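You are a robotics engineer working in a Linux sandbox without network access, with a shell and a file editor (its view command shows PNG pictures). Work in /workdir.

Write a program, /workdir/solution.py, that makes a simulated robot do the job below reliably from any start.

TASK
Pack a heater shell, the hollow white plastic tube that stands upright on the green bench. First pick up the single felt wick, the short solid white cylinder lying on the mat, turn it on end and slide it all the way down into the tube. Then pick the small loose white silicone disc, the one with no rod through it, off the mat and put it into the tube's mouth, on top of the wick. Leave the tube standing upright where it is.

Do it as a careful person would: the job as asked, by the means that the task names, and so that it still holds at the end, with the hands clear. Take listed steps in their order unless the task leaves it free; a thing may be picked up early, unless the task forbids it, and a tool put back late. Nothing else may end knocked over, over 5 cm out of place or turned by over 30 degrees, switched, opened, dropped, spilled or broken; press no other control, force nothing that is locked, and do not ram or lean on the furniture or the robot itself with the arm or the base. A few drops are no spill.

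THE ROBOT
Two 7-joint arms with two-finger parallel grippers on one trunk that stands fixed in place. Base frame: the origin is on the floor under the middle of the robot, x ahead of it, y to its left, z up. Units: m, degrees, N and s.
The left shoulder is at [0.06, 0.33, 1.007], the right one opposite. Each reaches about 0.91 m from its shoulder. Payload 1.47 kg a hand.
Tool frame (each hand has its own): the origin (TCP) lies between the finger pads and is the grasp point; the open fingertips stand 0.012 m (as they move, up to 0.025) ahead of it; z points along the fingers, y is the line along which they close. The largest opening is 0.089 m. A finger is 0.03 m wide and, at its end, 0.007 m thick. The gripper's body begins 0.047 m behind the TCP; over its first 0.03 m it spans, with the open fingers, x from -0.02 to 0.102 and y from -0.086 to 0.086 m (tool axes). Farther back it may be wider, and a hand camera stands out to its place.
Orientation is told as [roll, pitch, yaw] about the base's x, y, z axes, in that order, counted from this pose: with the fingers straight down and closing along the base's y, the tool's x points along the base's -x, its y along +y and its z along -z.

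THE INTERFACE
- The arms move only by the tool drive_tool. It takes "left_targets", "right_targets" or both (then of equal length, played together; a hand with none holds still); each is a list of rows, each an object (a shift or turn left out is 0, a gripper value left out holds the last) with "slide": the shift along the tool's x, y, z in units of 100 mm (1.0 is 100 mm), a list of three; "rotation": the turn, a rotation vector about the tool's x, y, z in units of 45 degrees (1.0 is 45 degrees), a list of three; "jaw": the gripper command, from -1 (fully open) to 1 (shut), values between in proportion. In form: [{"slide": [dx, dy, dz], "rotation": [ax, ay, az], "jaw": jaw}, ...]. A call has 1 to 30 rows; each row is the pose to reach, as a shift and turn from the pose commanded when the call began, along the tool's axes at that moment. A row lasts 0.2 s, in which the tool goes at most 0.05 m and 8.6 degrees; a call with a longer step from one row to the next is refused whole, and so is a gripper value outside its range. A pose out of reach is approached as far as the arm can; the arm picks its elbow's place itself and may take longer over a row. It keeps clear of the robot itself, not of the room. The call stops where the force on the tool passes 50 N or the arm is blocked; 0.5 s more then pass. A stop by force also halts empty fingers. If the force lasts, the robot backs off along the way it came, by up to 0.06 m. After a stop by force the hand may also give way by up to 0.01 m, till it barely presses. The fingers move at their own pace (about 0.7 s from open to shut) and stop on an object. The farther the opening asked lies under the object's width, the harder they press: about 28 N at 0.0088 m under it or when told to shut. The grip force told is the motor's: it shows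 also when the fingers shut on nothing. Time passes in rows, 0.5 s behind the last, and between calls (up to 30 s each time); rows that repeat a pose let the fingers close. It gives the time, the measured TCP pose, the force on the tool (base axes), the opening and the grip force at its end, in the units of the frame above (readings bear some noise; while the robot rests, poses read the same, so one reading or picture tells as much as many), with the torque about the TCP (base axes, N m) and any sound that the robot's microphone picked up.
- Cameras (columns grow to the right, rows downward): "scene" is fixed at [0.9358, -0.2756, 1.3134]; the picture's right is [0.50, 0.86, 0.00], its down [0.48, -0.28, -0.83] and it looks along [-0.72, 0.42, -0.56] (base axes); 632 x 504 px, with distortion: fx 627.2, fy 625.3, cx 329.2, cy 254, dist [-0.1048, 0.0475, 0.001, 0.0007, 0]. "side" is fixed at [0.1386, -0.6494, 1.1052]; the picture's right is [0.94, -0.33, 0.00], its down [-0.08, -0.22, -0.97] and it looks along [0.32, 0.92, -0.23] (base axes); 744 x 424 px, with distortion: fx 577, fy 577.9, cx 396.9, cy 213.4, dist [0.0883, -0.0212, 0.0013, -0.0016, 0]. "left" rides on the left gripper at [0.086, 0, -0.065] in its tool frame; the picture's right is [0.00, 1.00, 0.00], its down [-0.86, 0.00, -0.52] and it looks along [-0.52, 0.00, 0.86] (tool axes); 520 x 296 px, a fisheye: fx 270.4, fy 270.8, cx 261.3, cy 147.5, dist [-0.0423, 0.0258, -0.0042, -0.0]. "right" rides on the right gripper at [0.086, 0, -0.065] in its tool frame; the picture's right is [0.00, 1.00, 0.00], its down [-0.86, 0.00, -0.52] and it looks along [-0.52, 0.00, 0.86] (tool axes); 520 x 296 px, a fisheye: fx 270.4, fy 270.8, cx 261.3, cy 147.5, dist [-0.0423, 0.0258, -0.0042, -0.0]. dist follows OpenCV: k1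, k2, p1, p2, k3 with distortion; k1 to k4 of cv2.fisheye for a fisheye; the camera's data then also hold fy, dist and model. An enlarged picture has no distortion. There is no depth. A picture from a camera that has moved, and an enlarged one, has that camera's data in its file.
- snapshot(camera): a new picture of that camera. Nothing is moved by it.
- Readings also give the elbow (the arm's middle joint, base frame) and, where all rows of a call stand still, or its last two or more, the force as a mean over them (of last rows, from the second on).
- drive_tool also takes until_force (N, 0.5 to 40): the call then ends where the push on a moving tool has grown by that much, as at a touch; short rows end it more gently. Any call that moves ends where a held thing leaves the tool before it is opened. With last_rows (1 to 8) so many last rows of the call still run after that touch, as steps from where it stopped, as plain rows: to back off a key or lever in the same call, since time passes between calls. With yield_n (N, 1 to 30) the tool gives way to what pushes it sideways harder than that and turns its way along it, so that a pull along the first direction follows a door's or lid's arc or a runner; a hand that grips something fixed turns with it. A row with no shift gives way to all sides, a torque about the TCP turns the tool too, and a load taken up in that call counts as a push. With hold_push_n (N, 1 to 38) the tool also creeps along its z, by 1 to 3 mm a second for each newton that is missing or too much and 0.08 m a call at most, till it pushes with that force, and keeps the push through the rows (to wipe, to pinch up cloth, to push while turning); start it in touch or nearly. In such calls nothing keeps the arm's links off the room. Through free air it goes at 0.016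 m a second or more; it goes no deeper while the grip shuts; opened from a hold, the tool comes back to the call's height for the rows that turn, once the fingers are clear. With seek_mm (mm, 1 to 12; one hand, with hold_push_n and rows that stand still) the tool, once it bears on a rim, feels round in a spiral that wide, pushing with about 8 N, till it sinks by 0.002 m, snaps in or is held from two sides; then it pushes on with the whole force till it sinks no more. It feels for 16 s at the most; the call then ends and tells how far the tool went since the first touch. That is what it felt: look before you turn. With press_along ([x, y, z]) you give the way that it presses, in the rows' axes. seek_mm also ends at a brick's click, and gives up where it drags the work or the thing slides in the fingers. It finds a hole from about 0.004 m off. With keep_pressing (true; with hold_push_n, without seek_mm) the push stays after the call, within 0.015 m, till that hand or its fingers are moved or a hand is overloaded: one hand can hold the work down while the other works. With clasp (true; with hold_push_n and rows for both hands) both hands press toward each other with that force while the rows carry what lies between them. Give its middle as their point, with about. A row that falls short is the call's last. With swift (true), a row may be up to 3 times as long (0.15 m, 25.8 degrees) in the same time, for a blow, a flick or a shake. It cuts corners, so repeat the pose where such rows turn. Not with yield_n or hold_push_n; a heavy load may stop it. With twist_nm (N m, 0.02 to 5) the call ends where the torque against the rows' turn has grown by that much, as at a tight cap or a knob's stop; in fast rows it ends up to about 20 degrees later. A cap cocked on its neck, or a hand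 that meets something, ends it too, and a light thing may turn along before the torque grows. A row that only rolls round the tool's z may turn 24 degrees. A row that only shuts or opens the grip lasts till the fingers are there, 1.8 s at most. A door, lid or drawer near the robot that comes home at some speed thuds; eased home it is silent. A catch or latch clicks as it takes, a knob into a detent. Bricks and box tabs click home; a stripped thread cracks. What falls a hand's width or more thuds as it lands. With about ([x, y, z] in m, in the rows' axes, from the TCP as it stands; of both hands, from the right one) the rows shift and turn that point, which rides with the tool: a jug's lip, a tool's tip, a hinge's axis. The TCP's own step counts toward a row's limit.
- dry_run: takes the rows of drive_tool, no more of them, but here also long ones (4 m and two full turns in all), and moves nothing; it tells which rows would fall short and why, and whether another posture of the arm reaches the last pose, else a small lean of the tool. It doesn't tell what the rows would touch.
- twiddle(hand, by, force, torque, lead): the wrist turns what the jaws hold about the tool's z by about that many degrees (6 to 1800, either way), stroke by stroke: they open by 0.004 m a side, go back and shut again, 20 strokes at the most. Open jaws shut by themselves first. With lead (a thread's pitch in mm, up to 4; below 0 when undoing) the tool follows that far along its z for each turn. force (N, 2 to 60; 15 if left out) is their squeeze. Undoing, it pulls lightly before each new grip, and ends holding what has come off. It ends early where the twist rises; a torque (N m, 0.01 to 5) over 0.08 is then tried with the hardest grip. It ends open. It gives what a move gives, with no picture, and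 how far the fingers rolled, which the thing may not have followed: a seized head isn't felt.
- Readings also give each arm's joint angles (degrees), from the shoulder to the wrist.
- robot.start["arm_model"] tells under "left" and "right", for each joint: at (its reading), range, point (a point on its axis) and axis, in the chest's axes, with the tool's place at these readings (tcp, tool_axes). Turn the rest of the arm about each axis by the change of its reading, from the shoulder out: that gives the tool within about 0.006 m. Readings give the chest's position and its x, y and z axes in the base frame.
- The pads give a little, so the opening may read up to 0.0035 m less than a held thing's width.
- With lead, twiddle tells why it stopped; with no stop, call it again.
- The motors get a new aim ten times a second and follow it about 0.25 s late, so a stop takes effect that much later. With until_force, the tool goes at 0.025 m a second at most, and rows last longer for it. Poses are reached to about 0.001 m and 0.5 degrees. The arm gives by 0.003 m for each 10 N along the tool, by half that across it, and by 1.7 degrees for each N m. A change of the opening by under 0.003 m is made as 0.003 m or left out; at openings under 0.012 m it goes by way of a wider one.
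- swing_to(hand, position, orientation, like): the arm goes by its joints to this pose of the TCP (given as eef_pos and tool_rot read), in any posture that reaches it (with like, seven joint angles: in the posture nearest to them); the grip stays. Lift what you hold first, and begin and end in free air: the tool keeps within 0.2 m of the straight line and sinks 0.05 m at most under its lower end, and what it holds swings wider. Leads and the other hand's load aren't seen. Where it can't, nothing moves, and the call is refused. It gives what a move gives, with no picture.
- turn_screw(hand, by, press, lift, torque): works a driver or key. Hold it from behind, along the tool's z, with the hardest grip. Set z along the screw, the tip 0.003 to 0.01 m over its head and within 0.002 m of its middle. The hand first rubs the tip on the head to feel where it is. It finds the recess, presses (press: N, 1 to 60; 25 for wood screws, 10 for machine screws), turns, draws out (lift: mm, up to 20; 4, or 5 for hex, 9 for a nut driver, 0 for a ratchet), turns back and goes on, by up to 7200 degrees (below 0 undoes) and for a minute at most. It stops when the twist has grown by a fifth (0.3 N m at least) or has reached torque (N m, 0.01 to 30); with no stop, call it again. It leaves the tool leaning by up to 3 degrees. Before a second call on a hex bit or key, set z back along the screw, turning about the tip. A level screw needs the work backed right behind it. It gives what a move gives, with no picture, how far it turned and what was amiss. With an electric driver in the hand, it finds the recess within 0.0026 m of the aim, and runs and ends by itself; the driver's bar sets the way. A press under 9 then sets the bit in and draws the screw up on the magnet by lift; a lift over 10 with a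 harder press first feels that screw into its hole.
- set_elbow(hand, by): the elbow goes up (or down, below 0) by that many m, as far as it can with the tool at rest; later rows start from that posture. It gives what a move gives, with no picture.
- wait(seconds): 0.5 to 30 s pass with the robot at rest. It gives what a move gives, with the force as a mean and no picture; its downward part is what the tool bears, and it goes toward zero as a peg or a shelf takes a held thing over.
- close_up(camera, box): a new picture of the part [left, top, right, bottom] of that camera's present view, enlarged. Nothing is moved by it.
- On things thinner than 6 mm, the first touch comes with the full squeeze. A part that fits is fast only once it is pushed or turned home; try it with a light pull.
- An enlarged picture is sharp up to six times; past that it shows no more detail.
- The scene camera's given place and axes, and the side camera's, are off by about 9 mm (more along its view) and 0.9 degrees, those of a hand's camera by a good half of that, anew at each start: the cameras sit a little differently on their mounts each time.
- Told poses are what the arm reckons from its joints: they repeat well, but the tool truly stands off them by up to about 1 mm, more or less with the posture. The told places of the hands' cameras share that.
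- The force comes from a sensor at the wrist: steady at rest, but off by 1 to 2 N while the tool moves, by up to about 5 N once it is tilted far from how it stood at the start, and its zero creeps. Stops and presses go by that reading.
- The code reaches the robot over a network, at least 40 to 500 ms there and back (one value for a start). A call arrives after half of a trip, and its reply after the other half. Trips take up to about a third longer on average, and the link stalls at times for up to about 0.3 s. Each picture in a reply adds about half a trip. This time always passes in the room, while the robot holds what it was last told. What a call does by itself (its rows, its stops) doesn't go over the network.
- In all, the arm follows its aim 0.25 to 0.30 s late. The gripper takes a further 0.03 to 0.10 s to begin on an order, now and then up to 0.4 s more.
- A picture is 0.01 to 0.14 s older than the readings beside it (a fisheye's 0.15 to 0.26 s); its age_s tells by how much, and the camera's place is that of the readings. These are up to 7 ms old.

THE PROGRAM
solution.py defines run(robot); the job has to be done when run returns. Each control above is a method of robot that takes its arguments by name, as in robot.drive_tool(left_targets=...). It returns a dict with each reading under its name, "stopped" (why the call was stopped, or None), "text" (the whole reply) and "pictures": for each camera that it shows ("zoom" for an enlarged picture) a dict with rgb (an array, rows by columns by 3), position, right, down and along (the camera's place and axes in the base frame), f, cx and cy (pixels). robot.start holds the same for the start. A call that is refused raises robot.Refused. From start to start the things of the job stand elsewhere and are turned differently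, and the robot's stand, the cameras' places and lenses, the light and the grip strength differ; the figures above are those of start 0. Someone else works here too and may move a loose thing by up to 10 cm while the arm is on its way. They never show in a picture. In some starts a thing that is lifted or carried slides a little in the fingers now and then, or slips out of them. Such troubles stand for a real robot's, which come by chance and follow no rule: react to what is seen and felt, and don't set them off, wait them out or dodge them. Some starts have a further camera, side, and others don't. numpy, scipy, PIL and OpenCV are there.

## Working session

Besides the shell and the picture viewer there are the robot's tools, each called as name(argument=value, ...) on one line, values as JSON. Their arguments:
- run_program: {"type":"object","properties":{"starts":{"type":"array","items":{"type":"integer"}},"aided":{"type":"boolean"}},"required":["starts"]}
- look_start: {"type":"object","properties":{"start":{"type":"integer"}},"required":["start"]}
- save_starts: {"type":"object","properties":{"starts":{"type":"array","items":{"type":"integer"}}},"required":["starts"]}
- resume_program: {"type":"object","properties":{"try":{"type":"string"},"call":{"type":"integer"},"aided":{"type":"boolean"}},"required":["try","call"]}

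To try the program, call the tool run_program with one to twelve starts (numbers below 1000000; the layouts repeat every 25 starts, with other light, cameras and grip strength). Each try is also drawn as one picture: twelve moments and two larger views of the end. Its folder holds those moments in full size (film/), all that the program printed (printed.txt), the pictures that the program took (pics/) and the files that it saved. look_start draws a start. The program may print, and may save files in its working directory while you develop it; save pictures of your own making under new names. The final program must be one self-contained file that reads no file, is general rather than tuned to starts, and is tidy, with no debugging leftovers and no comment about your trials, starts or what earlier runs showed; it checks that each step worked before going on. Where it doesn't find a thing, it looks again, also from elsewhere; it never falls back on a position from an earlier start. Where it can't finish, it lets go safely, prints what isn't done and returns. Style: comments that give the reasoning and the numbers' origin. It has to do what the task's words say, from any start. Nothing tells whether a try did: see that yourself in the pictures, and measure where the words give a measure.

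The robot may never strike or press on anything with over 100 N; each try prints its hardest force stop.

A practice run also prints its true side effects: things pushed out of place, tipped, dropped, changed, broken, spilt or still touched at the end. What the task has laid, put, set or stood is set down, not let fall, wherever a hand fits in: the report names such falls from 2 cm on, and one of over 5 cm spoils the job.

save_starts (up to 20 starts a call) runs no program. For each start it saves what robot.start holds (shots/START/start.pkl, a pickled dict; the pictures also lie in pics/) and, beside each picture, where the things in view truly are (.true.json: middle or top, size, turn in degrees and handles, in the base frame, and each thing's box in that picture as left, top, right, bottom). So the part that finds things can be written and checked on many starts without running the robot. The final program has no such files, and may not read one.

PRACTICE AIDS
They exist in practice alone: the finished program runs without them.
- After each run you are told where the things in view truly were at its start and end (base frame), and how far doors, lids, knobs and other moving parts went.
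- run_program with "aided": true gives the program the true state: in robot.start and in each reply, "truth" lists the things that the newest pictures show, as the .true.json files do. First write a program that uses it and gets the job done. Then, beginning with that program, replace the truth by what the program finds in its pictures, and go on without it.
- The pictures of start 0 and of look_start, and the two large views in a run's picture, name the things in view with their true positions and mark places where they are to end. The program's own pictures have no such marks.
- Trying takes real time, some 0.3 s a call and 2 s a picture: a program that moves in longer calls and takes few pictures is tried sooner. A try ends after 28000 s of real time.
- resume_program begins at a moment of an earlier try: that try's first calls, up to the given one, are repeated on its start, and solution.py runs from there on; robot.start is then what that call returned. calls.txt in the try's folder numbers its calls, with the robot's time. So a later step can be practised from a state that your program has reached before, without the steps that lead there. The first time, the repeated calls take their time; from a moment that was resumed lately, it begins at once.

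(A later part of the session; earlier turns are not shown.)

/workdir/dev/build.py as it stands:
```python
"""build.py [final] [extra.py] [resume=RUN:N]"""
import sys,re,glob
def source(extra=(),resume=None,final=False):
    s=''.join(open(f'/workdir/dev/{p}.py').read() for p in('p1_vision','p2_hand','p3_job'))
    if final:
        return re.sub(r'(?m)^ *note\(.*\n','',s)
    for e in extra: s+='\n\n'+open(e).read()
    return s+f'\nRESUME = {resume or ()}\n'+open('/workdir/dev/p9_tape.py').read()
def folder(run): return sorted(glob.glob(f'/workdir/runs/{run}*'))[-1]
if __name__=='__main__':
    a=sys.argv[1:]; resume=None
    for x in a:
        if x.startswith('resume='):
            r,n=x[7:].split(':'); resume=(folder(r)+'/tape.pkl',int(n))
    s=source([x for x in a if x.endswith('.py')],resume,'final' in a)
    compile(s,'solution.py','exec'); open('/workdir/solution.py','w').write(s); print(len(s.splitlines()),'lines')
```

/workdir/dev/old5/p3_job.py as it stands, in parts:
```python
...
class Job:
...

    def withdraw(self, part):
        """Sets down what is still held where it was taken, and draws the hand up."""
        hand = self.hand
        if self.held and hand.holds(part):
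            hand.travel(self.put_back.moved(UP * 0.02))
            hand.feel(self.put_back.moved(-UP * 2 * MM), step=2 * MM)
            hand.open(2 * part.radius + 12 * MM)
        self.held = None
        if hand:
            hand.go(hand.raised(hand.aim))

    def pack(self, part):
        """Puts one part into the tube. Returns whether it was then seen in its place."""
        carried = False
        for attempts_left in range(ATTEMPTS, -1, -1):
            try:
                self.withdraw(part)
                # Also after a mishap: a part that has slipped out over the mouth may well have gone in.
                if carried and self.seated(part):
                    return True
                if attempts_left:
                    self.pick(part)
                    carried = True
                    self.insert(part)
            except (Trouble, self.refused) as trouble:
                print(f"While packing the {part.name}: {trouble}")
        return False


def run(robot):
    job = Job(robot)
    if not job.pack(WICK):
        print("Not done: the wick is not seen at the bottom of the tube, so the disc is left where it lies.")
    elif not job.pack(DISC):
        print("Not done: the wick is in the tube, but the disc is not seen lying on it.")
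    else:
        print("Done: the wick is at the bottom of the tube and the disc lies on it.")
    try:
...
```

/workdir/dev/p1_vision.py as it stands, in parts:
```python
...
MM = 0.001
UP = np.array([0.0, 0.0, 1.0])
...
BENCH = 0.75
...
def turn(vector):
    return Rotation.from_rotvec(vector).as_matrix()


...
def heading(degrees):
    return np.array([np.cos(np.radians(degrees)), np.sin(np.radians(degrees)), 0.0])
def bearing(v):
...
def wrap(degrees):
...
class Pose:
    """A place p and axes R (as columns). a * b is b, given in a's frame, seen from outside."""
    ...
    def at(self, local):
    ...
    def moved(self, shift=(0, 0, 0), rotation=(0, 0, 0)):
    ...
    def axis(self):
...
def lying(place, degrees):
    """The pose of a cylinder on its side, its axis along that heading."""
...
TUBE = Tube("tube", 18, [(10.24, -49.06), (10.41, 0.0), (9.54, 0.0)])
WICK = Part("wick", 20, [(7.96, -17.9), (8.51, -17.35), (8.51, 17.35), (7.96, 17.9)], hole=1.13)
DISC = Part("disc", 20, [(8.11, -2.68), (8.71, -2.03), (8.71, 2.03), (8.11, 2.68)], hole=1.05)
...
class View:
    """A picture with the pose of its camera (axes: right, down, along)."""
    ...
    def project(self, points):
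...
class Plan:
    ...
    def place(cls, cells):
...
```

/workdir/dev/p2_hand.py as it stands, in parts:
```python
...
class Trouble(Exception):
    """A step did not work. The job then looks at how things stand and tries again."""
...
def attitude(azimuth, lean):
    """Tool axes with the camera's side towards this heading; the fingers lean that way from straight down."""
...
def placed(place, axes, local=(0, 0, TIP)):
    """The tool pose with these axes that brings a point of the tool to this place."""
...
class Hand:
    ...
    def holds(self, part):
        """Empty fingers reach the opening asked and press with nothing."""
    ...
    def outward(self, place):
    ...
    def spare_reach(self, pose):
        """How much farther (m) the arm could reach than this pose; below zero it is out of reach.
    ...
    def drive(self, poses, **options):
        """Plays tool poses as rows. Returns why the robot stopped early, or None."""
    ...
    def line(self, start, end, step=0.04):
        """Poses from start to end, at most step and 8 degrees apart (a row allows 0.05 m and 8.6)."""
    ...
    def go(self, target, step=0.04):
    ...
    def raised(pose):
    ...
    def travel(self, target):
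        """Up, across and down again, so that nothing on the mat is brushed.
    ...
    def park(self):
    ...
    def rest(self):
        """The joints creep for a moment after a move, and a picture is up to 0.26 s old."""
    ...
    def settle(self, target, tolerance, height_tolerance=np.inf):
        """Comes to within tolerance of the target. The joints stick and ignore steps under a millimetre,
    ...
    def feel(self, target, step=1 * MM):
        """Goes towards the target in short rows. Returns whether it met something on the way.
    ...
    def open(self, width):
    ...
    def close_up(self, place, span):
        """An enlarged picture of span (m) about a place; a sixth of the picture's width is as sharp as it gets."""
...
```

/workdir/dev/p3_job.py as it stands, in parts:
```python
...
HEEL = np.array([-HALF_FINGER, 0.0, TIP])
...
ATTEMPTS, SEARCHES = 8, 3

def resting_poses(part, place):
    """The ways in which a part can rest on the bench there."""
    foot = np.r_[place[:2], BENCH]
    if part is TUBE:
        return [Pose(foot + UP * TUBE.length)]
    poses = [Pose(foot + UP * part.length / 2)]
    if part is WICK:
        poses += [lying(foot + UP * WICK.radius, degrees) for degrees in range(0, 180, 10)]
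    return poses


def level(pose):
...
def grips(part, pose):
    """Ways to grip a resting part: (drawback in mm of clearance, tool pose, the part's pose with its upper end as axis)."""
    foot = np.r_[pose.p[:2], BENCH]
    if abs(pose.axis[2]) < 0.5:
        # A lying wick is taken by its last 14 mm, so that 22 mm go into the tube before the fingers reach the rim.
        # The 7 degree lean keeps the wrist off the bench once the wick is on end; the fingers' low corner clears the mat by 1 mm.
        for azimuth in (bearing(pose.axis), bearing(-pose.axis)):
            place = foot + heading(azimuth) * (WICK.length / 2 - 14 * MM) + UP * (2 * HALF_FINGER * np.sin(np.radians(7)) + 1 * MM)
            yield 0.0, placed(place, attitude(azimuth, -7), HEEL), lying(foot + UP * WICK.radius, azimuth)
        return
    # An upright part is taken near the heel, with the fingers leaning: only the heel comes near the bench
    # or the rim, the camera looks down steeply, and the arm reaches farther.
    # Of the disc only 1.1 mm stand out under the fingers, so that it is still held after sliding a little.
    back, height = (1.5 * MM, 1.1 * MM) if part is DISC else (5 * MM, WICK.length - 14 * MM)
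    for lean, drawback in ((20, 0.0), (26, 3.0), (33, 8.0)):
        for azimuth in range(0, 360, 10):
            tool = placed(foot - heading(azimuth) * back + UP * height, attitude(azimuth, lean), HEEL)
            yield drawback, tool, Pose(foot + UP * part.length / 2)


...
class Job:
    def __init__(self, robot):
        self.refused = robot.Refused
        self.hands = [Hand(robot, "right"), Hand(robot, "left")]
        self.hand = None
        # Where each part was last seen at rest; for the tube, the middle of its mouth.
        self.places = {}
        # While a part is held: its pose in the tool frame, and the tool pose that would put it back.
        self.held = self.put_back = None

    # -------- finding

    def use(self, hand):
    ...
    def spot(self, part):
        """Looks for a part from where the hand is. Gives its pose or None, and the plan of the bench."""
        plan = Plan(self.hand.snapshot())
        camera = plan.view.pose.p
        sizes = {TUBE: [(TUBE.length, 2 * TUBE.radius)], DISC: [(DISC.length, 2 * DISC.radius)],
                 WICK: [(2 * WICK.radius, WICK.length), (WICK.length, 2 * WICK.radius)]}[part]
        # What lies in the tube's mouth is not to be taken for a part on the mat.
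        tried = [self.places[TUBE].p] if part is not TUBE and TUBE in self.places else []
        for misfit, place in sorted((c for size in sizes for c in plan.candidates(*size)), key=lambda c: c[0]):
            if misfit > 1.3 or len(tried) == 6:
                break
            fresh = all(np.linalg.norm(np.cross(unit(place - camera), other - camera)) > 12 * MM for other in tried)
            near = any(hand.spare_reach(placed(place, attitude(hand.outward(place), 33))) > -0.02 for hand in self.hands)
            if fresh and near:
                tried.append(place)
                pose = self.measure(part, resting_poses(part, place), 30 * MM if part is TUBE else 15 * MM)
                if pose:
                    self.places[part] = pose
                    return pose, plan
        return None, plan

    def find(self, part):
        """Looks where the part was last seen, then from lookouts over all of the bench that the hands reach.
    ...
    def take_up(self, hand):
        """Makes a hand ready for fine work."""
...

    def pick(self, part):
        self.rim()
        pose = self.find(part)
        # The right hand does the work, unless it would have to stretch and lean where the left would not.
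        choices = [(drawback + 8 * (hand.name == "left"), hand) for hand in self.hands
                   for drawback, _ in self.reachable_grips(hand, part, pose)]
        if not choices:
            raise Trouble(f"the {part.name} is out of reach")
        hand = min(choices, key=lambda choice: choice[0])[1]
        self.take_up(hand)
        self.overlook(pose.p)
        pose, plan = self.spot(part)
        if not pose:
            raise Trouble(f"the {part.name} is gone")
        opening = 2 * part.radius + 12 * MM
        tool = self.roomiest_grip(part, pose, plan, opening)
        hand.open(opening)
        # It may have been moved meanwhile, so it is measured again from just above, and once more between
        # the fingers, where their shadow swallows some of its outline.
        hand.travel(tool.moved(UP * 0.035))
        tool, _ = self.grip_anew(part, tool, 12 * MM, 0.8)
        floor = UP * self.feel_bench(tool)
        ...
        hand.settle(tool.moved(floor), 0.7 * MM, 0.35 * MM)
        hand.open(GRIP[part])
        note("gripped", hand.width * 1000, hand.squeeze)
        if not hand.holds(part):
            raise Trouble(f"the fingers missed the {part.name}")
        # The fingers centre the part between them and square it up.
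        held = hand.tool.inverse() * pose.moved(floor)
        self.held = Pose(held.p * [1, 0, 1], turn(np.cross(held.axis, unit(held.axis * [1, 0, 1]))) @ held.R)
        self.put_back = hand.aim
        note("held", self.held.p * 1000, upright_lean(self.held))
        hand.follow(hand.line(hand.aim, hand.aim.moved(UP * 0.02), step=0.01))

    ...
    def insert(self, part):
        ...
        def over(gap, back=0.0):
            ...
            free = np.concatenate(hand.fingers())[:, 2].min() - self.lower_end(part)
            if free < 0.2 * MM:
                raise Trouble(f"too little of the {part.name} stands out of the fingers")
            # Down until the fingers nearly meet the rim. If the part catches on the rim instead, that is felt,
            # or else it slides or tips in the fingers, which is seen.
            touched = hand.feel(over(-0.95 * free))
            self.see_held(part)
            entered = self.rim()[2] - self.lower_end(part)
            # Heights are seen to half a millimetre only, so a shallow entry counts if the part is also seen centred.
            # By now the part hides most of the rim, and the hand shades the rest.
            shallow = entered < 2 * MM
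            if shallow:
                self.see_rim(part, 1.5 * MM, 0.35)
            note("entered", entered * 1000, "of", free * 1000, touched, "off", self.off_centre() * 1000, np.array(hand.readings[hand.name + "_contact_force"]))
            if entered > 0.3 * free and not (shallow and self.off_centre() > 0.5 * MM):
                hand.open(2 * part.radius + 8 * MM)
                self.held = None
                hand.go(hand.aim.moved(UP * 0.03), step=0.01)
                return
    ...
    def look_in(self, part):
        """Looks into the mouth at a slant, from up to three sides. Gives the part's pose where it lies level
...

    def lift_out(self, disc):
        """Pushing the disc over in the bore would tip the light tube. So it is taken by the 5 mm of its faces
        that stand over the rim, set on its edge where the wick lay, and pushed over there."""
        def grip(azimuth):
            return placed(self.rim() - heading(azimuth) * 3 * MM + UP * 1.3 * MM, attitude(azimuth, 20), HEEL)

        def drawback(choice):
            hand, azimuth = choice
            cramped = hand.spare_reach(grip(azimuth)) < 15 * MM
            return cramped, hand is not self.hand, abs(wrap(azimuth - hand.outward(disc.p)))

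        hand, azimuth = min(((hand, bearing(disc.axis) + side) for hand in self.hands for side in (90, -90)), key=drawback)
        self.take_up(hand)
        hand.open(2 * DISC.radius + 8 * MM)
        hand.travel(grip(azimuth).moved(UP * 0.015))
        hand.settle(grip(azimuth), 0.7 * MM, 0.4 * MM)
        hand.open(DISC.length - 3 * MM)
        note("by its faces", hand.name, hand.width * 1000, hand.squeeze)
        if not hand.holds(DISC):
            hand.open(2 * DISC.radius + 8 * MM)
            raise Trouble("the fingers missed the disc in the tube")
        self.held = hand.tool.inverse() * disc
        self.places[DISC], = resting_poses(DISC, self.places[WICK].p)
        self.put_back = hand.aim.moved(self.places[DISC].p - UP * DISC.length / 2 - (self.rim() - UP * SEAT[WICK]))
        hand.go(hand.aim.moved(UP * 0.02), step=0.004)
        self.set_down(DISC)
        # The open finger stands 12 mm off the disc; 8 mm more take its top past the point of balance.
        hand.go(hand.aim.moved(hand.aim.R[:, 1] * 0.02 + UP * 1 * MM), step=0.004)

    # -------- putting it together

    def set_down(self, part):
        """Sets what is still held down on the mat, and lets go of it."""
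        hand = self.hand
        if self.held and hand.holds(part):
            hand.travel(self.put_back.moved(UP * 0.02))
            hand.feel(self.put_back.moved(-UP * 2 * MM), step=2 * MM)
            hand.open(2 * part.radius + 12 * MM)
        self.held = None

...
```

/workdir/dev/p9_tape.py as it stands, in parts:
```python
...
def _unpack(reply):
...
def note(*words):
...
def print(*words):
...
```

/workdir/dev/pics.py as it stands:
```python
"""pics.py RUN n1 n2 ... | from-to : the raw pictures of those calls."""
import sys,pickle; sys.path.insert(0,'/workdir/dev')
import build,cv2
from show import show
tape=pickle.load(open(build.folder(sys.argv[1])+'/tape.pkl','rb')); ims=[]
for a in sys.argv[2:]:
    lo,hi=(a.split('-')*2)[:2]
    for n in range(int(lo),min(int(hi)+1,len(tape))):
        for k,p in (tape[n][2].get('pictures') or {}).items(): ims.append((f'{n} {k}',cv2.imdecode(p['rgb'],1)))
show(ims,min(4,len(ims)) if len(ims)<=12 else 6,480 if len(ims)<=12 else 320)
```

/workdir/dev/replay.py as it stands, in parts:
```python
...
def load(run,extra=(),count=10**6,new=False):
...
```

```bash
cd /workdir; sed -n '/calibrated/,$p' runs/018_start61/log.txt | cut -c1-160
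```

```text
[16] calibrated 5 [3.08, -5.28, 4.97] [0.62, 0.14, -0.63] [615.41, 49.19, 799.6] 1.32
[21] measure disc [507.44, 24.69, 751.53] [-0.01, 0.01, 1.0] 1.0
[27] measure disc [508.35, 26.28, 751.85] [0.01, 0.02, 1.0] 1.0
[27] grip right [40.0, 20.0] 0.05
[31] measure disc [508.8, 25.76, 752.79] [-0.0, -0.0, 1.0] 0.99
[34] floor -0.22
[37] measure disc [508.65, 25.9, 752.62] [-0.0, 0.0, 1.0] 1.0
[37] misjudged [0.0, 0.0, -0.17]
[39] settle [-0.24, -0.45, 0.19]
[40] gripped 17.5 9.0
[40] held [-12.75, -0.0, 24.57] 19.9
[44] in hand [-13.48, 0.11, 24.95] 19.81 0.98 1.0 0.79
[45] rim [-0.34, 0.12, 0.28] 1.0 part at [-41.04, -28.9, 16.96]
[49] in hand [-13.47, 0.11, 24.94] 19.77 0.98 1.0 0.8
[50] rim [0.55, -0.38, -0.27] 0.95 part at [-0.34, 0.59, 12.16]
[52] settle [-0.13, -0.17, -0.12]
[53] in hand [-13.4, 0.12, 24.89] 19.72 0.98 1.0 0.86
[56] in hand [-13.57, 0.11, 25.01] 19.85 0.94 1.01 0.78
[57] rim [0.75, -0.03, -0.13] 0.32 part at [-0.74, 0.04, -1.3]
[57] entered 1.37 of 1.43 False off 0.02 [-0.2, -0.6, 0.2]
[64] measure tube [615.33, 49.06, 799.38] [0.0, -0.0, 1.0] 0.99
[65] seated disc [0.47, 0.22, -0.04] 0.42 1.0
[65] >>> True
```

```bash
cd /workdir; cat > dev/x4.py <<'E'
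def run(robot):
    job = Job(robot)
    for h in job.hands:
        h.readings = robot.live.start; h.aim = h.tool
    hand = job.hand = job.hands[0]
    rim = np.array([0.6153, 0.0491, 0.7996]); job.places[TUBE] = Pose(rim)
    hand.mount = hand.told_mount * Pose(np.array([3.08, -5.28, 4.97]) * MM, turn(np.radians([0.62, 0.14, -0.63]))); hand.calibrated = True
    # sweep with the side of one open finger, along the closing line
    az = 45.3
    tool = placed(rim - heading(az) * 3 * MM + UP * 1.0 * MM, attitude(az, 20), HEEL)
    hand.open(0.05)
    y = tool.R[:, 1]
    hand.travel(tool.moved(y * 0.012 + UP * 0.01)); hand.settle(tool.moved(y * 0.012), 0.7 * MM, 0.4 * MM)
    for s in (20, 24, 27, 30, 33, 36):
        print(hand.drive(hand.line(hand.aim, tool.moved(y * s * MM), 0.002)), hand.readings["right_contact_force"], (hand.tool.p - tool.p).round(4))
        hand.close_up(rim - UP * 0.015, 0.07)
    hand.go(hand.aim.moved(UP * 0.03), step=0.01)
    p = job.look_in(DISC); print(p and p.axis)
    hand.park()
E
python3 dev/build.py dev/x4.py resume=014_start61:0
```

```text
1157 lines
```

resume_program(try="014_start61", call=126)

```text
start 61: the program ran to its end; ended at 224 s after 29 calls; force stops 0; side effects: none; picture: runs/019_start61/film.png
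truly, at the start (base frame, m): fibre wick middle [0.509, 0.014, 0.758], turned 45.0 degrees; first shell bore top [0.615, 0.05, 0.752], turned -45.0 degrees; plastic shell middle [0.615, 0.05, 0.775], turned -45.0 degrees; sleeve tub lid middle [0.707, 0.212, 0.798], turned -44.0 degrees; sleeve tub middle [0.707, 0.212, 0.775], turned -44.0 degrees
truly, at the end (base frame, m): fibre wick middle [0.616, 0.049, 0.77], turned 167.0 degrees; first shell bore top [0.616, 0.049, 0.752], turned -44.0 degrees; silicone disc middle [0.615, 0.049, 0.791], turned 130.0 degrees; top left small parts cabinet drawer middle [0.77, 0.482, 0.984], slid to 0.0 (shut 0.0, open 0.125)
truly, parts that move: bottom third small parts cabinet drawer slides from 0 (shut) to 125 (open) mm: 0 at the start, 0 to 0 on the way, 0 at the end; middle second small parts cabinet drawer slides from 0 (shut) to 125 (open) mm: 0 at the start, 0 to 0 on the way, 0 at the end; bottom second small parts cabinet drawer slides from 0 (shut) to 125 (open) mm: 0 at the start, 0 to 0 on the way, 0 at the end; top left small parts cabinet drawer slides from 0 (shut) to 125 (open) mm: 0 at the start, 0 to 0 on the way, 0 at the end; top second small parts cabinet drawer slides from 0 (shut) to 125 (open) mm: 0 at the start, 0 to 0 on the way, 0 at the end
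[5] None [0.3, -0.8, -0.2] [ 0.0142 -0.0141 -0.0004]
[8] None [0.1, -1.0, -0.1] [ 0.0169 -0.0166 -0.0003]
[11] None [-0.1, -0.8, -0.1] [ 0.0189 -0.0195 -0.0004]
[14] None [0.2, -0.7, 0.0] [ 0.0214 -0.0205 -0.0002]
[17] None [0.1, -0.6, 0.0] [ 0.0225 -0.0233 -0.0002]
[20] None [0.0, -0.8, -0.1] [ 0.0253 -0.0256  0.0002]
[28] [ 0.00314827 -0.00560462  0.99997934]
```

```bash
cd /workdir; python3 dev/pics.py 019_start61 1-29
```

```text
(no output)
```

View /tmp/v.png

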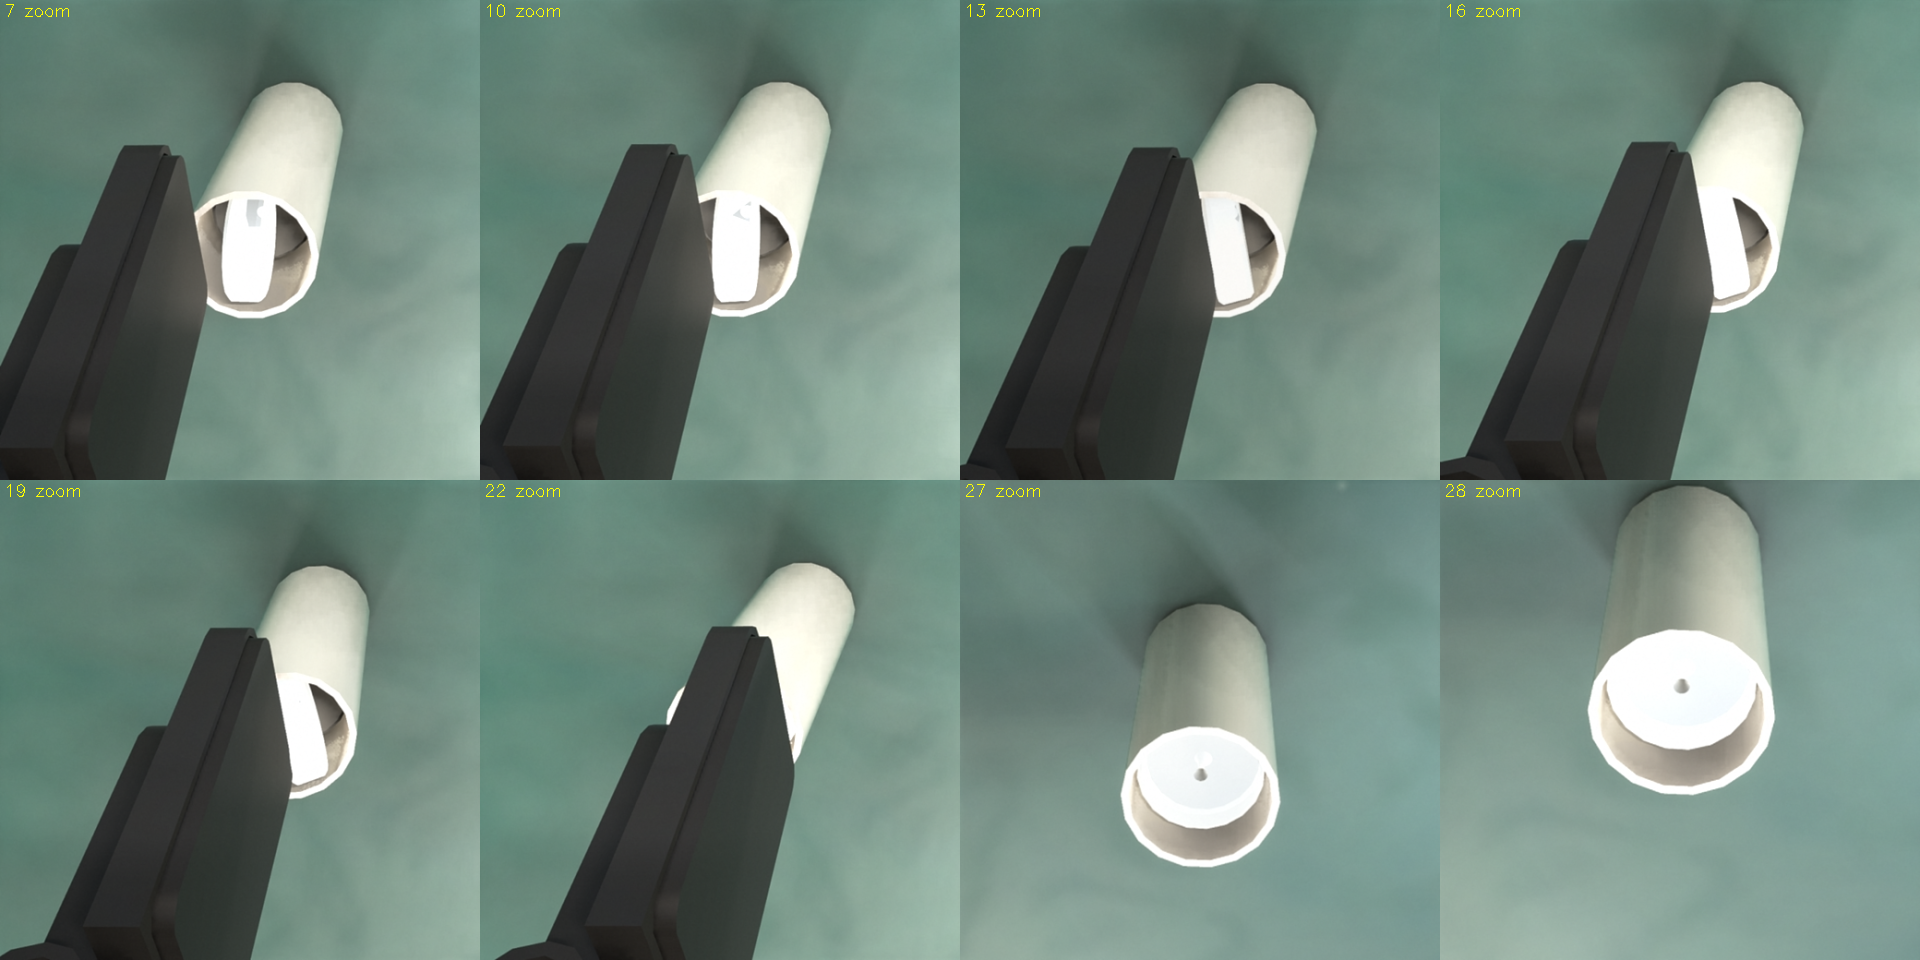

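```bash
cd /workdir; cat > /tmp/t5.py <<'E'
import sys,pickle; sys.path.insert(0,'/workdir/dev')
import replay as RP, numpy as np, cv2, build
N=RP.load('019_start61',new=True); MM=1e-3
T=pickle.load(open('/workdir/runs/019_start61/tape.pkl','rb'))
class R: start=N._unpack(T[0][2])
h=N.Hand(R,'right'); h.mount=h.told_mount*N.Pose(np.array([3.08,-5.28,4.97])*MM,N.turn(np.radians([0.62,0.14,-0.63])))
ims=[]
for n in (7,22):
    h.readings=T[n-1][2]; v=N.View(N._unpack(T[n][2])['pictures']['zoom'],h.mount); print(h.width, v.size)
    # rectify the plane of the pad's inner face: x -20..20, z 5..30
    xs=np.arange(-20,20,0.05)*MM; zs=np.arange(0,30,0.05)*MM
    P=np.stack(np.broadcast_arrays(xs[None,:],-h.width/2,zs[:,None]),-1); px=v.project(P).astype(np.float32)
    im=cv2.remap(v.rgb,px[...,0],px[...,1],cv2.INTER_CUBIC); im=(255*np.clip(im/255,0,1)**0.5).astype(np.uint8).copy()
    for x in range(-15,16,5): cv2.line(im,(int((x+20)*20),0),(int((x+20)*20),599),(255,0,0),1)
    for z in range(5,30,5): cv2.line(im,(0,z*20),(799,z*20),(255,0,0),1)
    ims.append(im)
cv2.imwrite('/tmp/v.png',np.hstack(ims)[...,::-1])
E
python3 /tmp/t5.py
```

```text
0.0499 [520 520]
0.0499 [520 520]
```

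View /tmp/v.png

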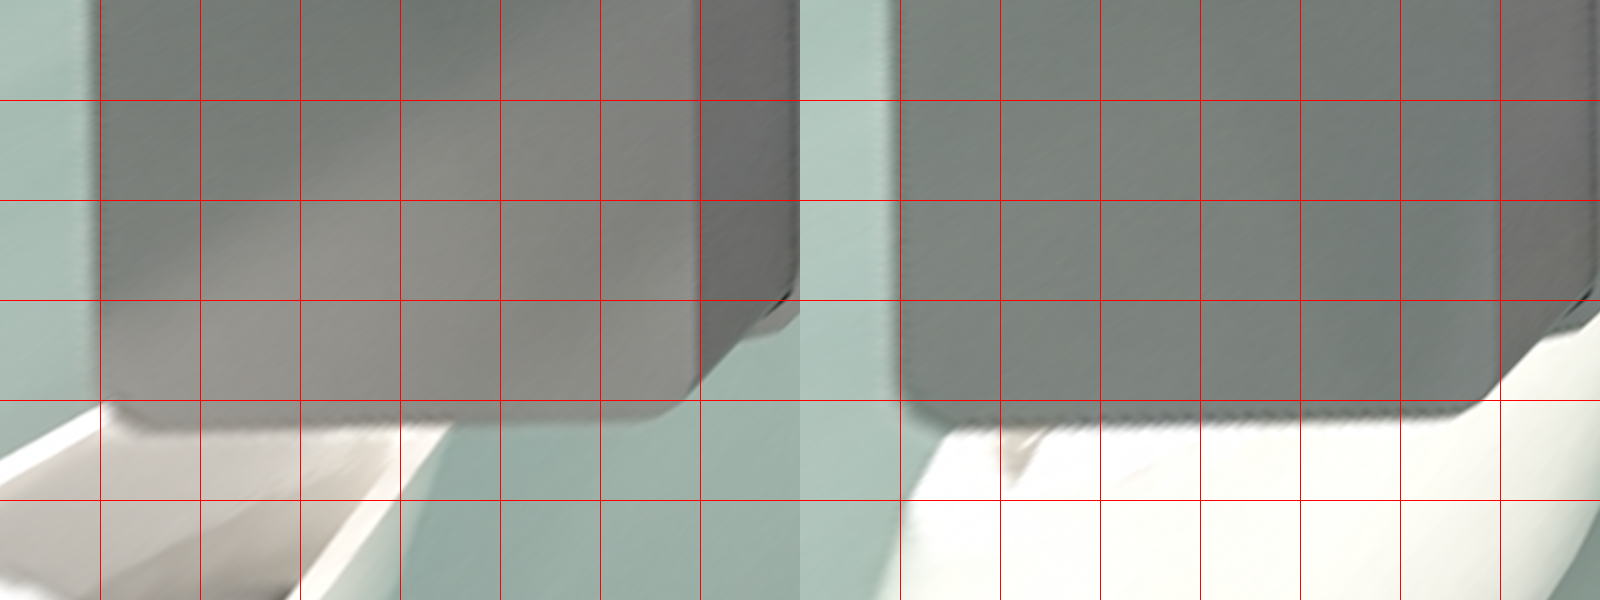

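```bash
cd /workdir; grep -h floor runs/01[34]*/log.txt | awk '{printf "%s ", $3}'; echo; python3 - <<'E'
import pickle
T=pickle.load(open('runs/018_start61/tape.pkl','rb'))
for n in range(50,60):
    r=T[n][2]; print(n,T[n][0],len(T[n][1].get('right_targets',[])),r.get('time'),r.get('right_eef_pos'),r.get('right_width'),r.get('right_contact_force'),r.get('stopped'))
E
sed -n '226,231p' runs/018_start61/calls.txt; cat > dev/x4.py <<'E'
def run(robot):
    job = Job(robot)
    for h in job.hands:
        h.readings = robot.live.start; h.aim = h.tool
    hand = job.hand = job.hands[0]; t0 = hand.tool
    for k in range(1, 9):
        hand.drive([t0.moved(-UP * 0.5 * MM * k)]); hand.rest()
        print(0.5 * k, ((hand.tool.p - t0.p) * 1000).round(1), hand.readings["right_contact_force"], hand.width, hand.squeeze)
        if hand.readings["right_contact_force"][2] > 5: break
    hand.close_up(hand.tool.at(HEEL), 0.04)
E
python3 dev/build.py dev/x4.py resume=014_start61:0
```

```text
0.06 0.08 -0.14 -0.22 0.76 0.68 0.06 -0.02 -0.54 1.66 1.78 -0.24 -0.32 -0.24 -0.22 -0.14 -0.32 -0.04 0.15 0.16 0.38 -0.34 -0.12 0.66 0.58 -0.44 -0.32 
50 close_up 0 None None None None None
51 drive_tool 1 325.8 [0.6186, 0.0517, 0.8331] 0.0172 [-0.4, -0.6, -0.2] None
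52 wait 0 327.1 [0.6184, 0.052, 0.833] 0.0172 [-0.3, -0.6, 0.0] None
53 close_up 0 None None None None None
54 drive_tool 5 329.5 [0.6186, 0.0522, 0.8287] 0.0172 [-0.3, -0.7, 0.2] None
55 wait 0 330.8 [0.6186, 0.0522, 0.8288] 0.0172 [-0.2, -0.6, 0.2] None
56 close_up 0 None None None None None
57 close_up 0 None None None None None
58 drive_tool 1 333.1 [0.6186, 0.0521, 0.8286] 0.0257 [-0.2, -0.8, 0.0] None
59 drive_tool 4 334.7 [0.6183, 0.0521, 0.8586] 0.0257 [-0.2, -0.8, -0.2] None
226 327.1 s wait
227 327.4 s close_up
228 329.5 s drive_tool
229 330.8 s wait
230 331.0 s close_up
231 331.6 s close_up
1148 lines
```

resume_program(try="018_start61", call=229)

```text
start 61: the program ran to its end; ended at 345 s after 13 calls; force stops 0; side effects: work disc is still touched; kit shell is still touched; picture: runs/020_start61/film.png
truly, at the start (base frame, m): fibre wick middle [0.509, 0.014, 0.758], turned 45.0 degrees; first shell bore top [0.615, 0.05, 0.752], turned -45.0 degrees; plastic shell middle [0.615, 0.05, 0.775], turned -45.0 degrees; sleeve tub lid middle [0.707, 0.212, 0.798], turned -44.0 degrees; sleeve tub middle [0.707, 0.212, 0.775], turned -44.0 degrees
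truly, at the end (base frame, m): fibre wick middle [0.616, 0.05, 0.77], turned 169.0 degrees; first shell bore top [0.615, 0.049, 0.752], turned -45.0 degrees; silicone disc middle [0.616, 0.05, 0.801], turned -56.0 degrees; plastic shell middle [0.615, 0.05, 0.775], turned -45.0 degrees; sleeve tub lid middle [0.707, 0.212, 0.798], turned -44.0 degrees; sleeve tub middle [0.707, 0.212, 0.775], turned -44.0 degrees; finished heater unit middle [0.905, -0.061, 0.757], turned 45.0 degrees; finished heater unit middle [0.933, -0.03, 0.757], turned 49.0 degrees; finished heater unit middle [0.962, 0.002, 0.757], turned 42.0 degrees; finished heater unit middle [0.988, 0.03, 0.757], turned 44.0 degrees; bottom third small parts cabinet drawer middle [0.908, 0.345, 0.79], slid to 0.0 (shut 0.0, open 0.125); plastic shell middle [0.739, 0.451, 0.869], turned 45.0 degrees; bottom second small parts cabinet drawer middle [0.839, 0.413, 0.79], slid to 0.0 (shut 0.0, open 0.125); middle second small parts cabinet drawer middle [0.839, 0.413, 0.887], slid to 0.0 (shut 0.0, open 0.125); top left small parts cabinet drawer middle [0.77, 0.482, 0.984], slid to 0.0 (shut 0.0, open 0.125); plastic shell middle [0.761, 0.472, 0.869], turned 49.0 degrees
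truly, parts that move: top left small parts cabinet drawer slides from 0 (shut) to 125 (open) mm: 0 at the start, 0 to 0 on the way, 0 at the end; bottom third small parts cabinet drawer slides from 0 (shut) to 125 (open) mm: 0 at the start, 0 to 0 on the way, 0 at the end; middle second small parts cabinet drawer slides from 0 (shut) to 125 (open) mm: 0 at the start, 0 to 0 on the way, 0 at the end; bottom second small parts cabinet drawer slides from 0 (shut) to 125 (open) mm: 0 at the start, 0 to 0 on the way, 0 at the end; top second small parts cabinet drawer slides from 0 (shut) to 125 (open) mm: 0 at the start, 0 to 0 on the way, 0 at the end
[2] 0.5 [ 0.   0.1 -0.5] [-0.3, -0.4, 1.7] 0.0175 9.4
[4] 1.0 [-0.1  0.1 -0.5] [-0.3, -0.5, 1.8] 0.0175 9.9
[6] 1.5 [ 0.   0.  -0.6] [-0.2, -0.5, 2.6] 0.0175 9.4
[8] 2.0 [ 0.   0.2 -0.7] [-0.6, -0.8, 3.9] 0.0175 9.0
[10] 2.5 [-0.2  0.5 -0.7] [0.0, -0.7, 4.8] 0.0175 16.9
[12] 3.0 [-0.1  0.2 -0.8] [0.1, -0.4, 5.7] 0.0175 16.3
```

```bash
cd /workdir; python3 dev/pics.py 014_start61 155-156 168-169 216-217 256-257 | tail -1
```

```text
(no output)
```

View /tmp/v.png

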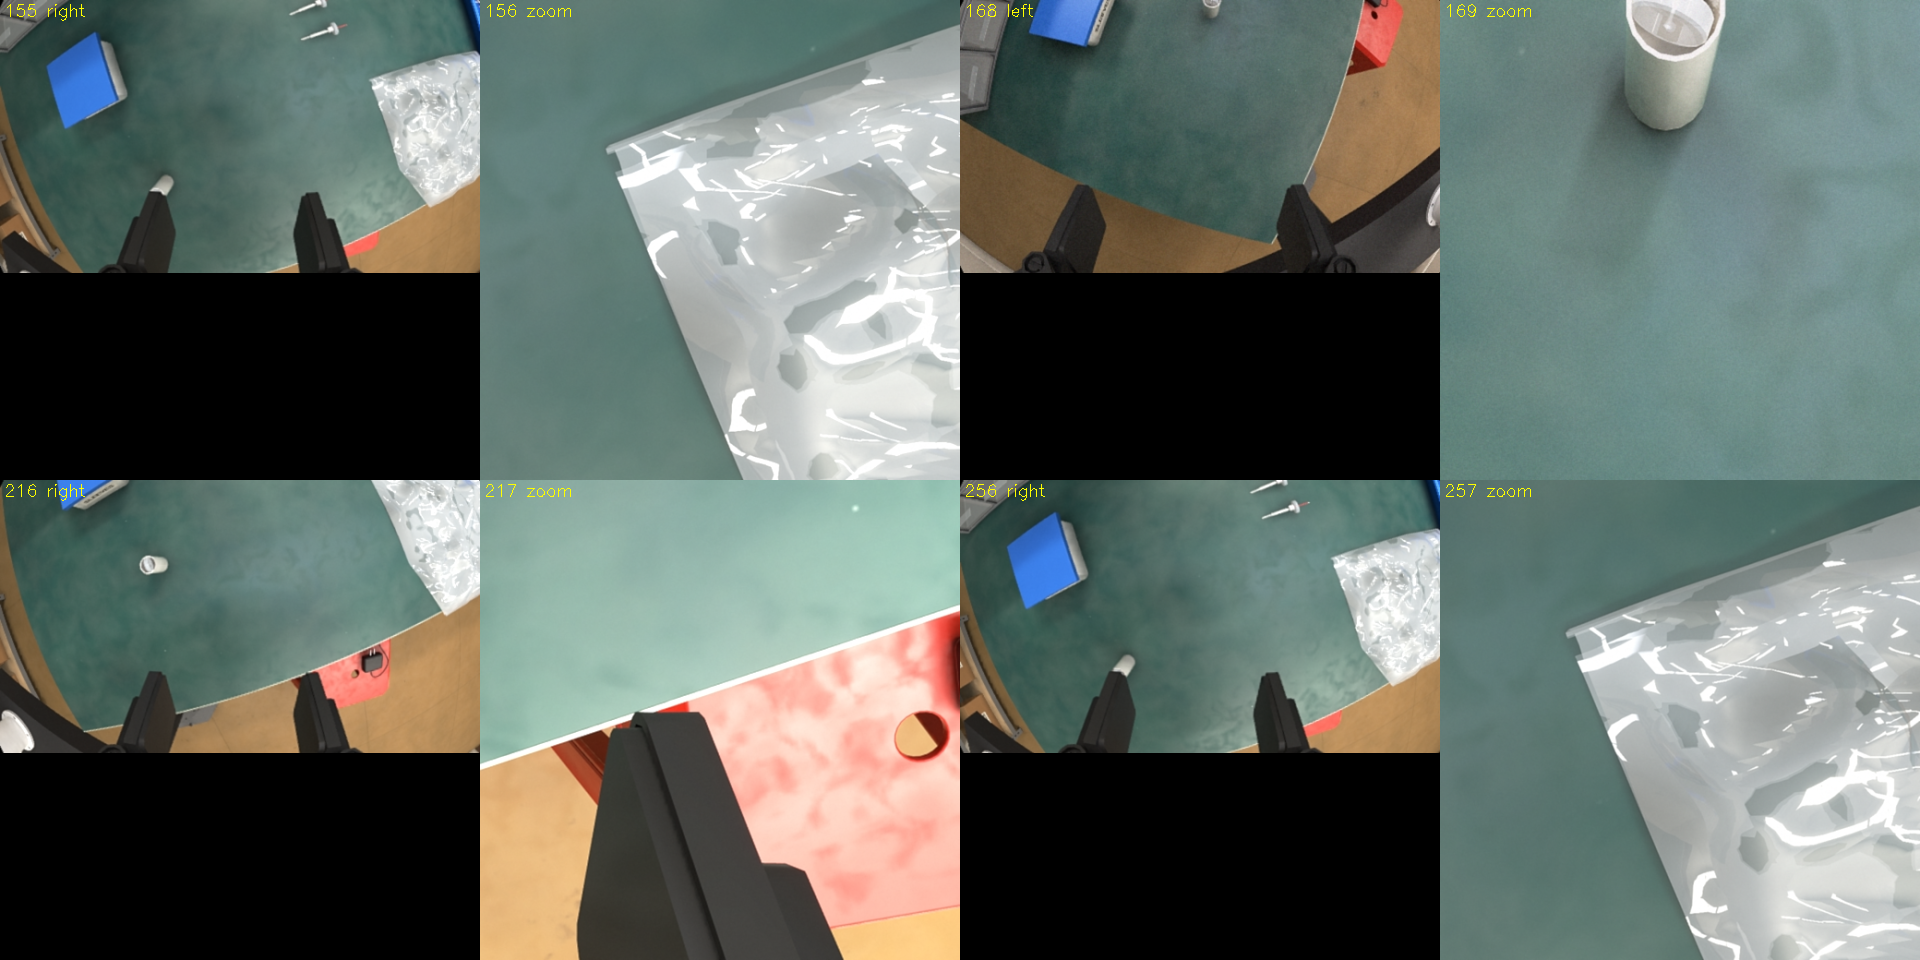

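```bash
cd /workdir; python3 - <<'E'
import re
p='/workdir/dev/p3_job.py'; s=open(p).read()
def rep(a,b):
    global s
    assert s.count(a)==1,(s.count(a),a)
    s=s.replace(a,b)
a=s.index('    def lift_out(self, disc):'); b=s.index('    # -------- putting it together')
s=s[:a]+'''    def tip_over(self, disc):
        """Lays a disc flat that has fallen on its edge: the fingers straddle its top, and one strokes it over.

        In the tube that finger passes 1 mm over the rim, which keeps the tube from tipping along."""
        def straddle(azimuth):
            height = self.rim()[2] + 1 * MM if disc.p[2] > BENCH + TUBE.length / 2 else BENCH + 12 * MM
            return placed(np.r_[disc.p[:2], height] - heading(azimuth) * 3 * MM, attitude(azimuth, 20), HEEL)

        def drawback(choice):
            hand, azimuth = choice
            cramped = hand.spare_reach(straddle(azimuth)) < 15 * MM
            return cramped, hand is not self.hand, abs(wrap(azimuth - hand.outward(disc.p)))

        # It goes over the way it leans; if it stands straight, away from the tube.
        lean = -disc.axis[2] if abs(disc.axis[2]) > 0.25 else disc.axis @ (disc.p - self.rim())
        way = bearing(disc.axis if lean > 0 else -disc.axis)
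        hand, azimuth = min(((hand, way + side) for hand in self.hands for side in (90, -90)), key=drawback)
        note("tip over", hand.name, way, azimuth, disc.p * 1000, disc.axis)
        self.take_up(hand)
        hand.open(0.03)
        tool = straddle(azimuth)
        hand.travel(tool.moved(UP * 0.04))
        hand.settle(tool, 1 * MM, 0.4 * MM)
        # The finger goes on to 11 mm past the disc's middle, just beyond the far rim.
        hand.feel(tool.moved(heading(way) * 0.026), step=2 * MM)
        hand.go(hand.aim.moved(UP * 0.03), step=0.01)

'''+s[b:]
a=s.index('    def set_down(self, part):'); b=s.index('def run(robot):')
s=s[:a]+'''    def withdraw(self, part):
        """Sets down what is still held where it was taken, and draws the hand up."""
        hand = self.hand
        if self.held and hand.holds(part):
            hand.travel(self.put_back.moved(UP * 0.02))
            hand.feel(self.put_back.moved(-UP * 2 * MM), step=2 * MM)
            hand.open(2 * part.radius + 12 * MM)
        self.held = None
        if hand:
            hand.go(hand.raised(hand.aim))

    def pack(self, part):
        """Puts one part into the tube. Returns whether it was then seen in its place."""
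        searches = 0
        for attempts_left in range(ATTEMPTS, -1, -1):
            try:
                self.withdraw(part)
                # Also after a mishap: a part that has slipped out over the mouth may well have gone in.
                inside = part in self.lifted and self.look_in(part)
                if inside and level(inside):
                    return True
                if not attempts_left or searches == SEARCHES:
                    break
                self.rim()
                pose = inside or self.find(part)
                if part is DISC and not level(pose):
                    self.tip_over(pose)
                else:
                    self.pick(part, pose)
                    self.insert(part)
            except (Trouble, self.refused) as trouble:
                print(f"While packing the {part.name}: {trouble}")
                searches += isinstance(trouble, Lost)
        return False


'''+s[b:]
rep('''    def pick(self, part):
        self.rim()
        pose = self.find(part)
''','''    def pick(self, part, pose):
''')
rep('''        if not pose:
            raise Trouble(f"the {part.name} is gone")''','''        if not pose or (part is DISC and not level(pose)):
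            raise Trouble(f"the {part.name} has been moved")''')
rep('''        self.put_back = hand.aim
''','''        self.put_back = hand.aim
        self.lifted.add(part)
''')
rep('''        self.held = self.put_back = None
''','''        self.held = self.put_back = None
        # What has been lifted may have fallen since, and so may lie in other ways than at first.
        self.lifted = set()
''')
rep('''def resting_poses(part, place):
    """The ways in which a part can rest on the bench there."""
    foot = np.r_[place[:2], BENCH]
    if part is TUBE:
        return [Pose(foot + UP * TUBE.length)]
    poses = [Pose(foot + UP * part.length / 2)]
    if part is WICK:
        poses += [lying(foot + UP * WICK.radius, degrees) for degrees in range(0, 180, 10)]
    return poses
''','''def resting_poses(part, place, fallen):
    """The ways in which a part can rest on the bench there. Unless it has fallen, the loose disc lies flat."""
    foot = np.r_[place[:2], BENCH]
    if part is TUBE:
        return [Pose(foot + UP * TUBE.length)]
    poses = [Pose(foot + UP * part.length / 2)]
    if part is WICK or fallen:
        poses += [lying(foot + UP * part.radius, degrees) for degrees in range(0, 180, 10)]
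    return poses
''')
rep('resting_poses(part, place), 30','resting_poses(part, place, part in self.lifted), 30')
rep('''            # Heights are seen to half a millimetre only, so a shallow entry counts if the part is also seen centred.
''','''            # Heights are seen to half a millimetre only, so a shallow entry counts only if the part is seen centred.
''')
rep('shallow = entered < 2 * MM','shallow = entered < 1 * MM')
open(p,'w').write(s)
E
cat > dev/x3.py <<'E'
def run(robot):
    job = Job(robot)
    for h in job.hands:
        h.readings = robot.live.start; h.aim = h.tool
    hand = job.hand = job.hands[0]
    hand.mount = hand.told_mount * Pose(np.array([3.08, -5.28, 4.97]) * MM, turn(np.radians([0.62, 0.14, -0.63]))); hand.calibrated = True
    job.places[TUBE] = Pose([0.615, 0.049, 0.8]); job.places[DISC] = Pose([0.543, -0.131, 0.7527]); job.lifted = {WICK, DISC}
    print(job.pack(DISC))
    job.hand.park()
E
python3 dev/build.py dev/x3.py resume=014_start61:0
```

```text
1148 lines
```

resume_program(try="015_start61", call=171)

```text
start 61: the program ran to its end; ended at 363 s after 78 calls; force stops 0; side effects: none; picture: runs/021_start61/film.png
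truly, at the start (base frame, m): fibre wick middle [0.509, 0.014, 0.758], turned 45.0 degrees; first shell bore top [0.615, 0.05, 0.752], turned -45.0 degrees; plastic shell middle [0.615, 0.05, 0.775], turned -45.0 degrees; sleeve tub lid middle [0.707, 0.212, 0.798], turned -44.0 degrees; sleeve tub middle [0.707, 0.212, 0.775], turned -44.0 degrees
truly, at the end (base frame, m): fibre wick middle [0.616, 0.05, 0.77], turned 169.0 degrees; first shell bore top [0.615, 0.05, 0.752], turned -45.0 degrees; silicone disc middle [0.615, 0.049, 0.791], turned -71.0 degrees; top left small parts cabinet drawer middle [0.77, 0.482, 0.984], slid to 0.0 (shut 0.0, open 0.125)
truly, parts that move: bottom third small parts cabinet drawer slides from 0 (shut) to 125 (open) mm: 0 at the start, 0 to 0 on the way, 0 at the end; bottom second small parts cabinet drawer slides from 0 (shut) to 125 (open) mm: 0 at the start, 0 to 0 on the way, 0 at the end; middle second small parts cabinet drawer slides from 0 (shut) to 125 (open) mm: 0 at the start, 0 to 0 on the way, 0 at the end; top left small parts cabinet drawer slides from 0 (shut) to 125 (open) mm: 0 at the start, 0 to 0 on the way, 0 at the end; top second small parts cabinet drawer slides from 0 (shut) to 125 (open) mm: 0 at the start, 0 to 0 on the way, 0 at the end
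[77] True
```

```bash
cd /workdir; cut -c1-130 runs/021_start61/log.txt
```

```text
[5] measure tube [615.24, 49.04, 800.08] [0.0, -0.0, 1.0] 0.98
[6] seated disc [-0.61, 0.32, -2.82] 1.68 0.37
[6] askew [0.78, -0.37, -3.6] 54.28 -126.61 0.22
[10] measure tube [615.33, 49.2, 799.64] [0.0, -0.0, 1.0] 0.98
[11] seated disc [0.69, -0.66, -2.72] 2.01 0.37
[11] askew [0.46, 0.83, -3.72] 53.22 -139.95 0.25
[15] measure tube [615.22, 49.28, 799.89] [-0.0, -0.0, 1.0] 0.98
[16] seated disc [0.05, -0.65, -2.21] 2.72 0.32
[16] askew [1.32, -2.03, -3.72] 44.88 145.09 0.58
[20] measure tube [615.14, 49.34, 799.76] [0.0, 0.0, 1.0] 1.0
[21] seated disc [0.18, -0.03, -2.6] 2.43 0.44
[21] askew [0.85, -0.27, -3.62] 53.79 -125.29 0.24
[25] measure disc [501.63, 27.27, 751.4] [-0.01, 0.01, 1.0] 1.0
[31] measure disc [503.39, 27.59, 751.82] [-0.02, 0.01, 1.0] 1.0
[31] grip right [40.0, 20.0] 0.03
[35] measure disc [503.54, 26.69, 752.29] [-0.0, 0.0, 1.0] 0.97
[38] floor -0.22
[41] measure disc [503.39, 26.76, 752.44] [-0.0, -0.0, 1.0] 0.97
[41] misjudged [0.0, 0.0, 0.02]
[43] settle [-0.13, -0.42, -0.6]
[45] settle [-0.13, -0.32, -0.1]
[46] gripped 17.5 8.8
[46] held [-12.73, -0.0, 24.04] 20.0
[50] in hand [-13.08, 0.21, 24.09] 20.42 0.98 1.0 0.87
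[51] rim [0.17, 0.02, -0.05] 1.0 part at [-41.55, -28.71, 18.08]
[55] in hand [-13.03, 0.1, 24.08] 20.24 0.98 1.0 0.73
[56] rim [0.14, -0.61, 0.01] 0.95 part at [-0.27, 0.3, 11.78]
[58] settle [-0.43, -0.18, 0.11]
[60] settle [-0.33, -0.18, -0.19]
[62] settle [-0.03, -0.18, -0.09]
[63] in hand [-13.86, 0.17, 24.01] 19.9 0.98 1.0 0.89
[65] settle [-0.22, 0.09, -0.31]
[66] in hand [-13.79, 0.15, 23.98] 19.85 0.96 1.0 0.77
[69] in hand [-13.8, 0.15, 23.99] 19.75 0.92 1.0 0.82
[69] entered 1.23 of 1.23 False off 0.15 [0.0, -1.0, 0.3]
[76] measure tube [615.27, 49.19, 799.88] [0.0, -0.0, 1.0] 0.99
[77] seated disc [-0.03, -0.18, -0.09] 0.46 1.0
[77] >>> True
```

```bash
cd /workdir; python3 - <<'E'
p='/workdir/dev/p3_job.py'; s=open(p).read()
s=s.replace("(1.5 * MM, 1.1 * MM) if part is DISC","(2.5 * MM, 1 * MM) if part is DISC").replace("Of the disc only 1.1 mm stand out","Of the disc only 1 mm stands out")
open(p,'w').write(s)
s=open('/workdir/dev/x3.py').read()
s=s.replace("    print(job.pack","    hand.go(hand.aim.moved(-UP * 0.05), step=0.008); hand.feel(hand.aim.moved(-UP * 0.012)); hand.open(0.03); hand.go(hand.aim.moved(UP * 0.03), step=0.01)\n    print(job.pack")
open('/workdir/dev/x4.py','w').write(s)
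E
python3 dev/build.py dev/x4.py resume=014_start61:0; tail -2 runs/016_start61/calls.txt
```

```text
1149 lines
187 270.2 s wait
188 270.5 s close_up
```

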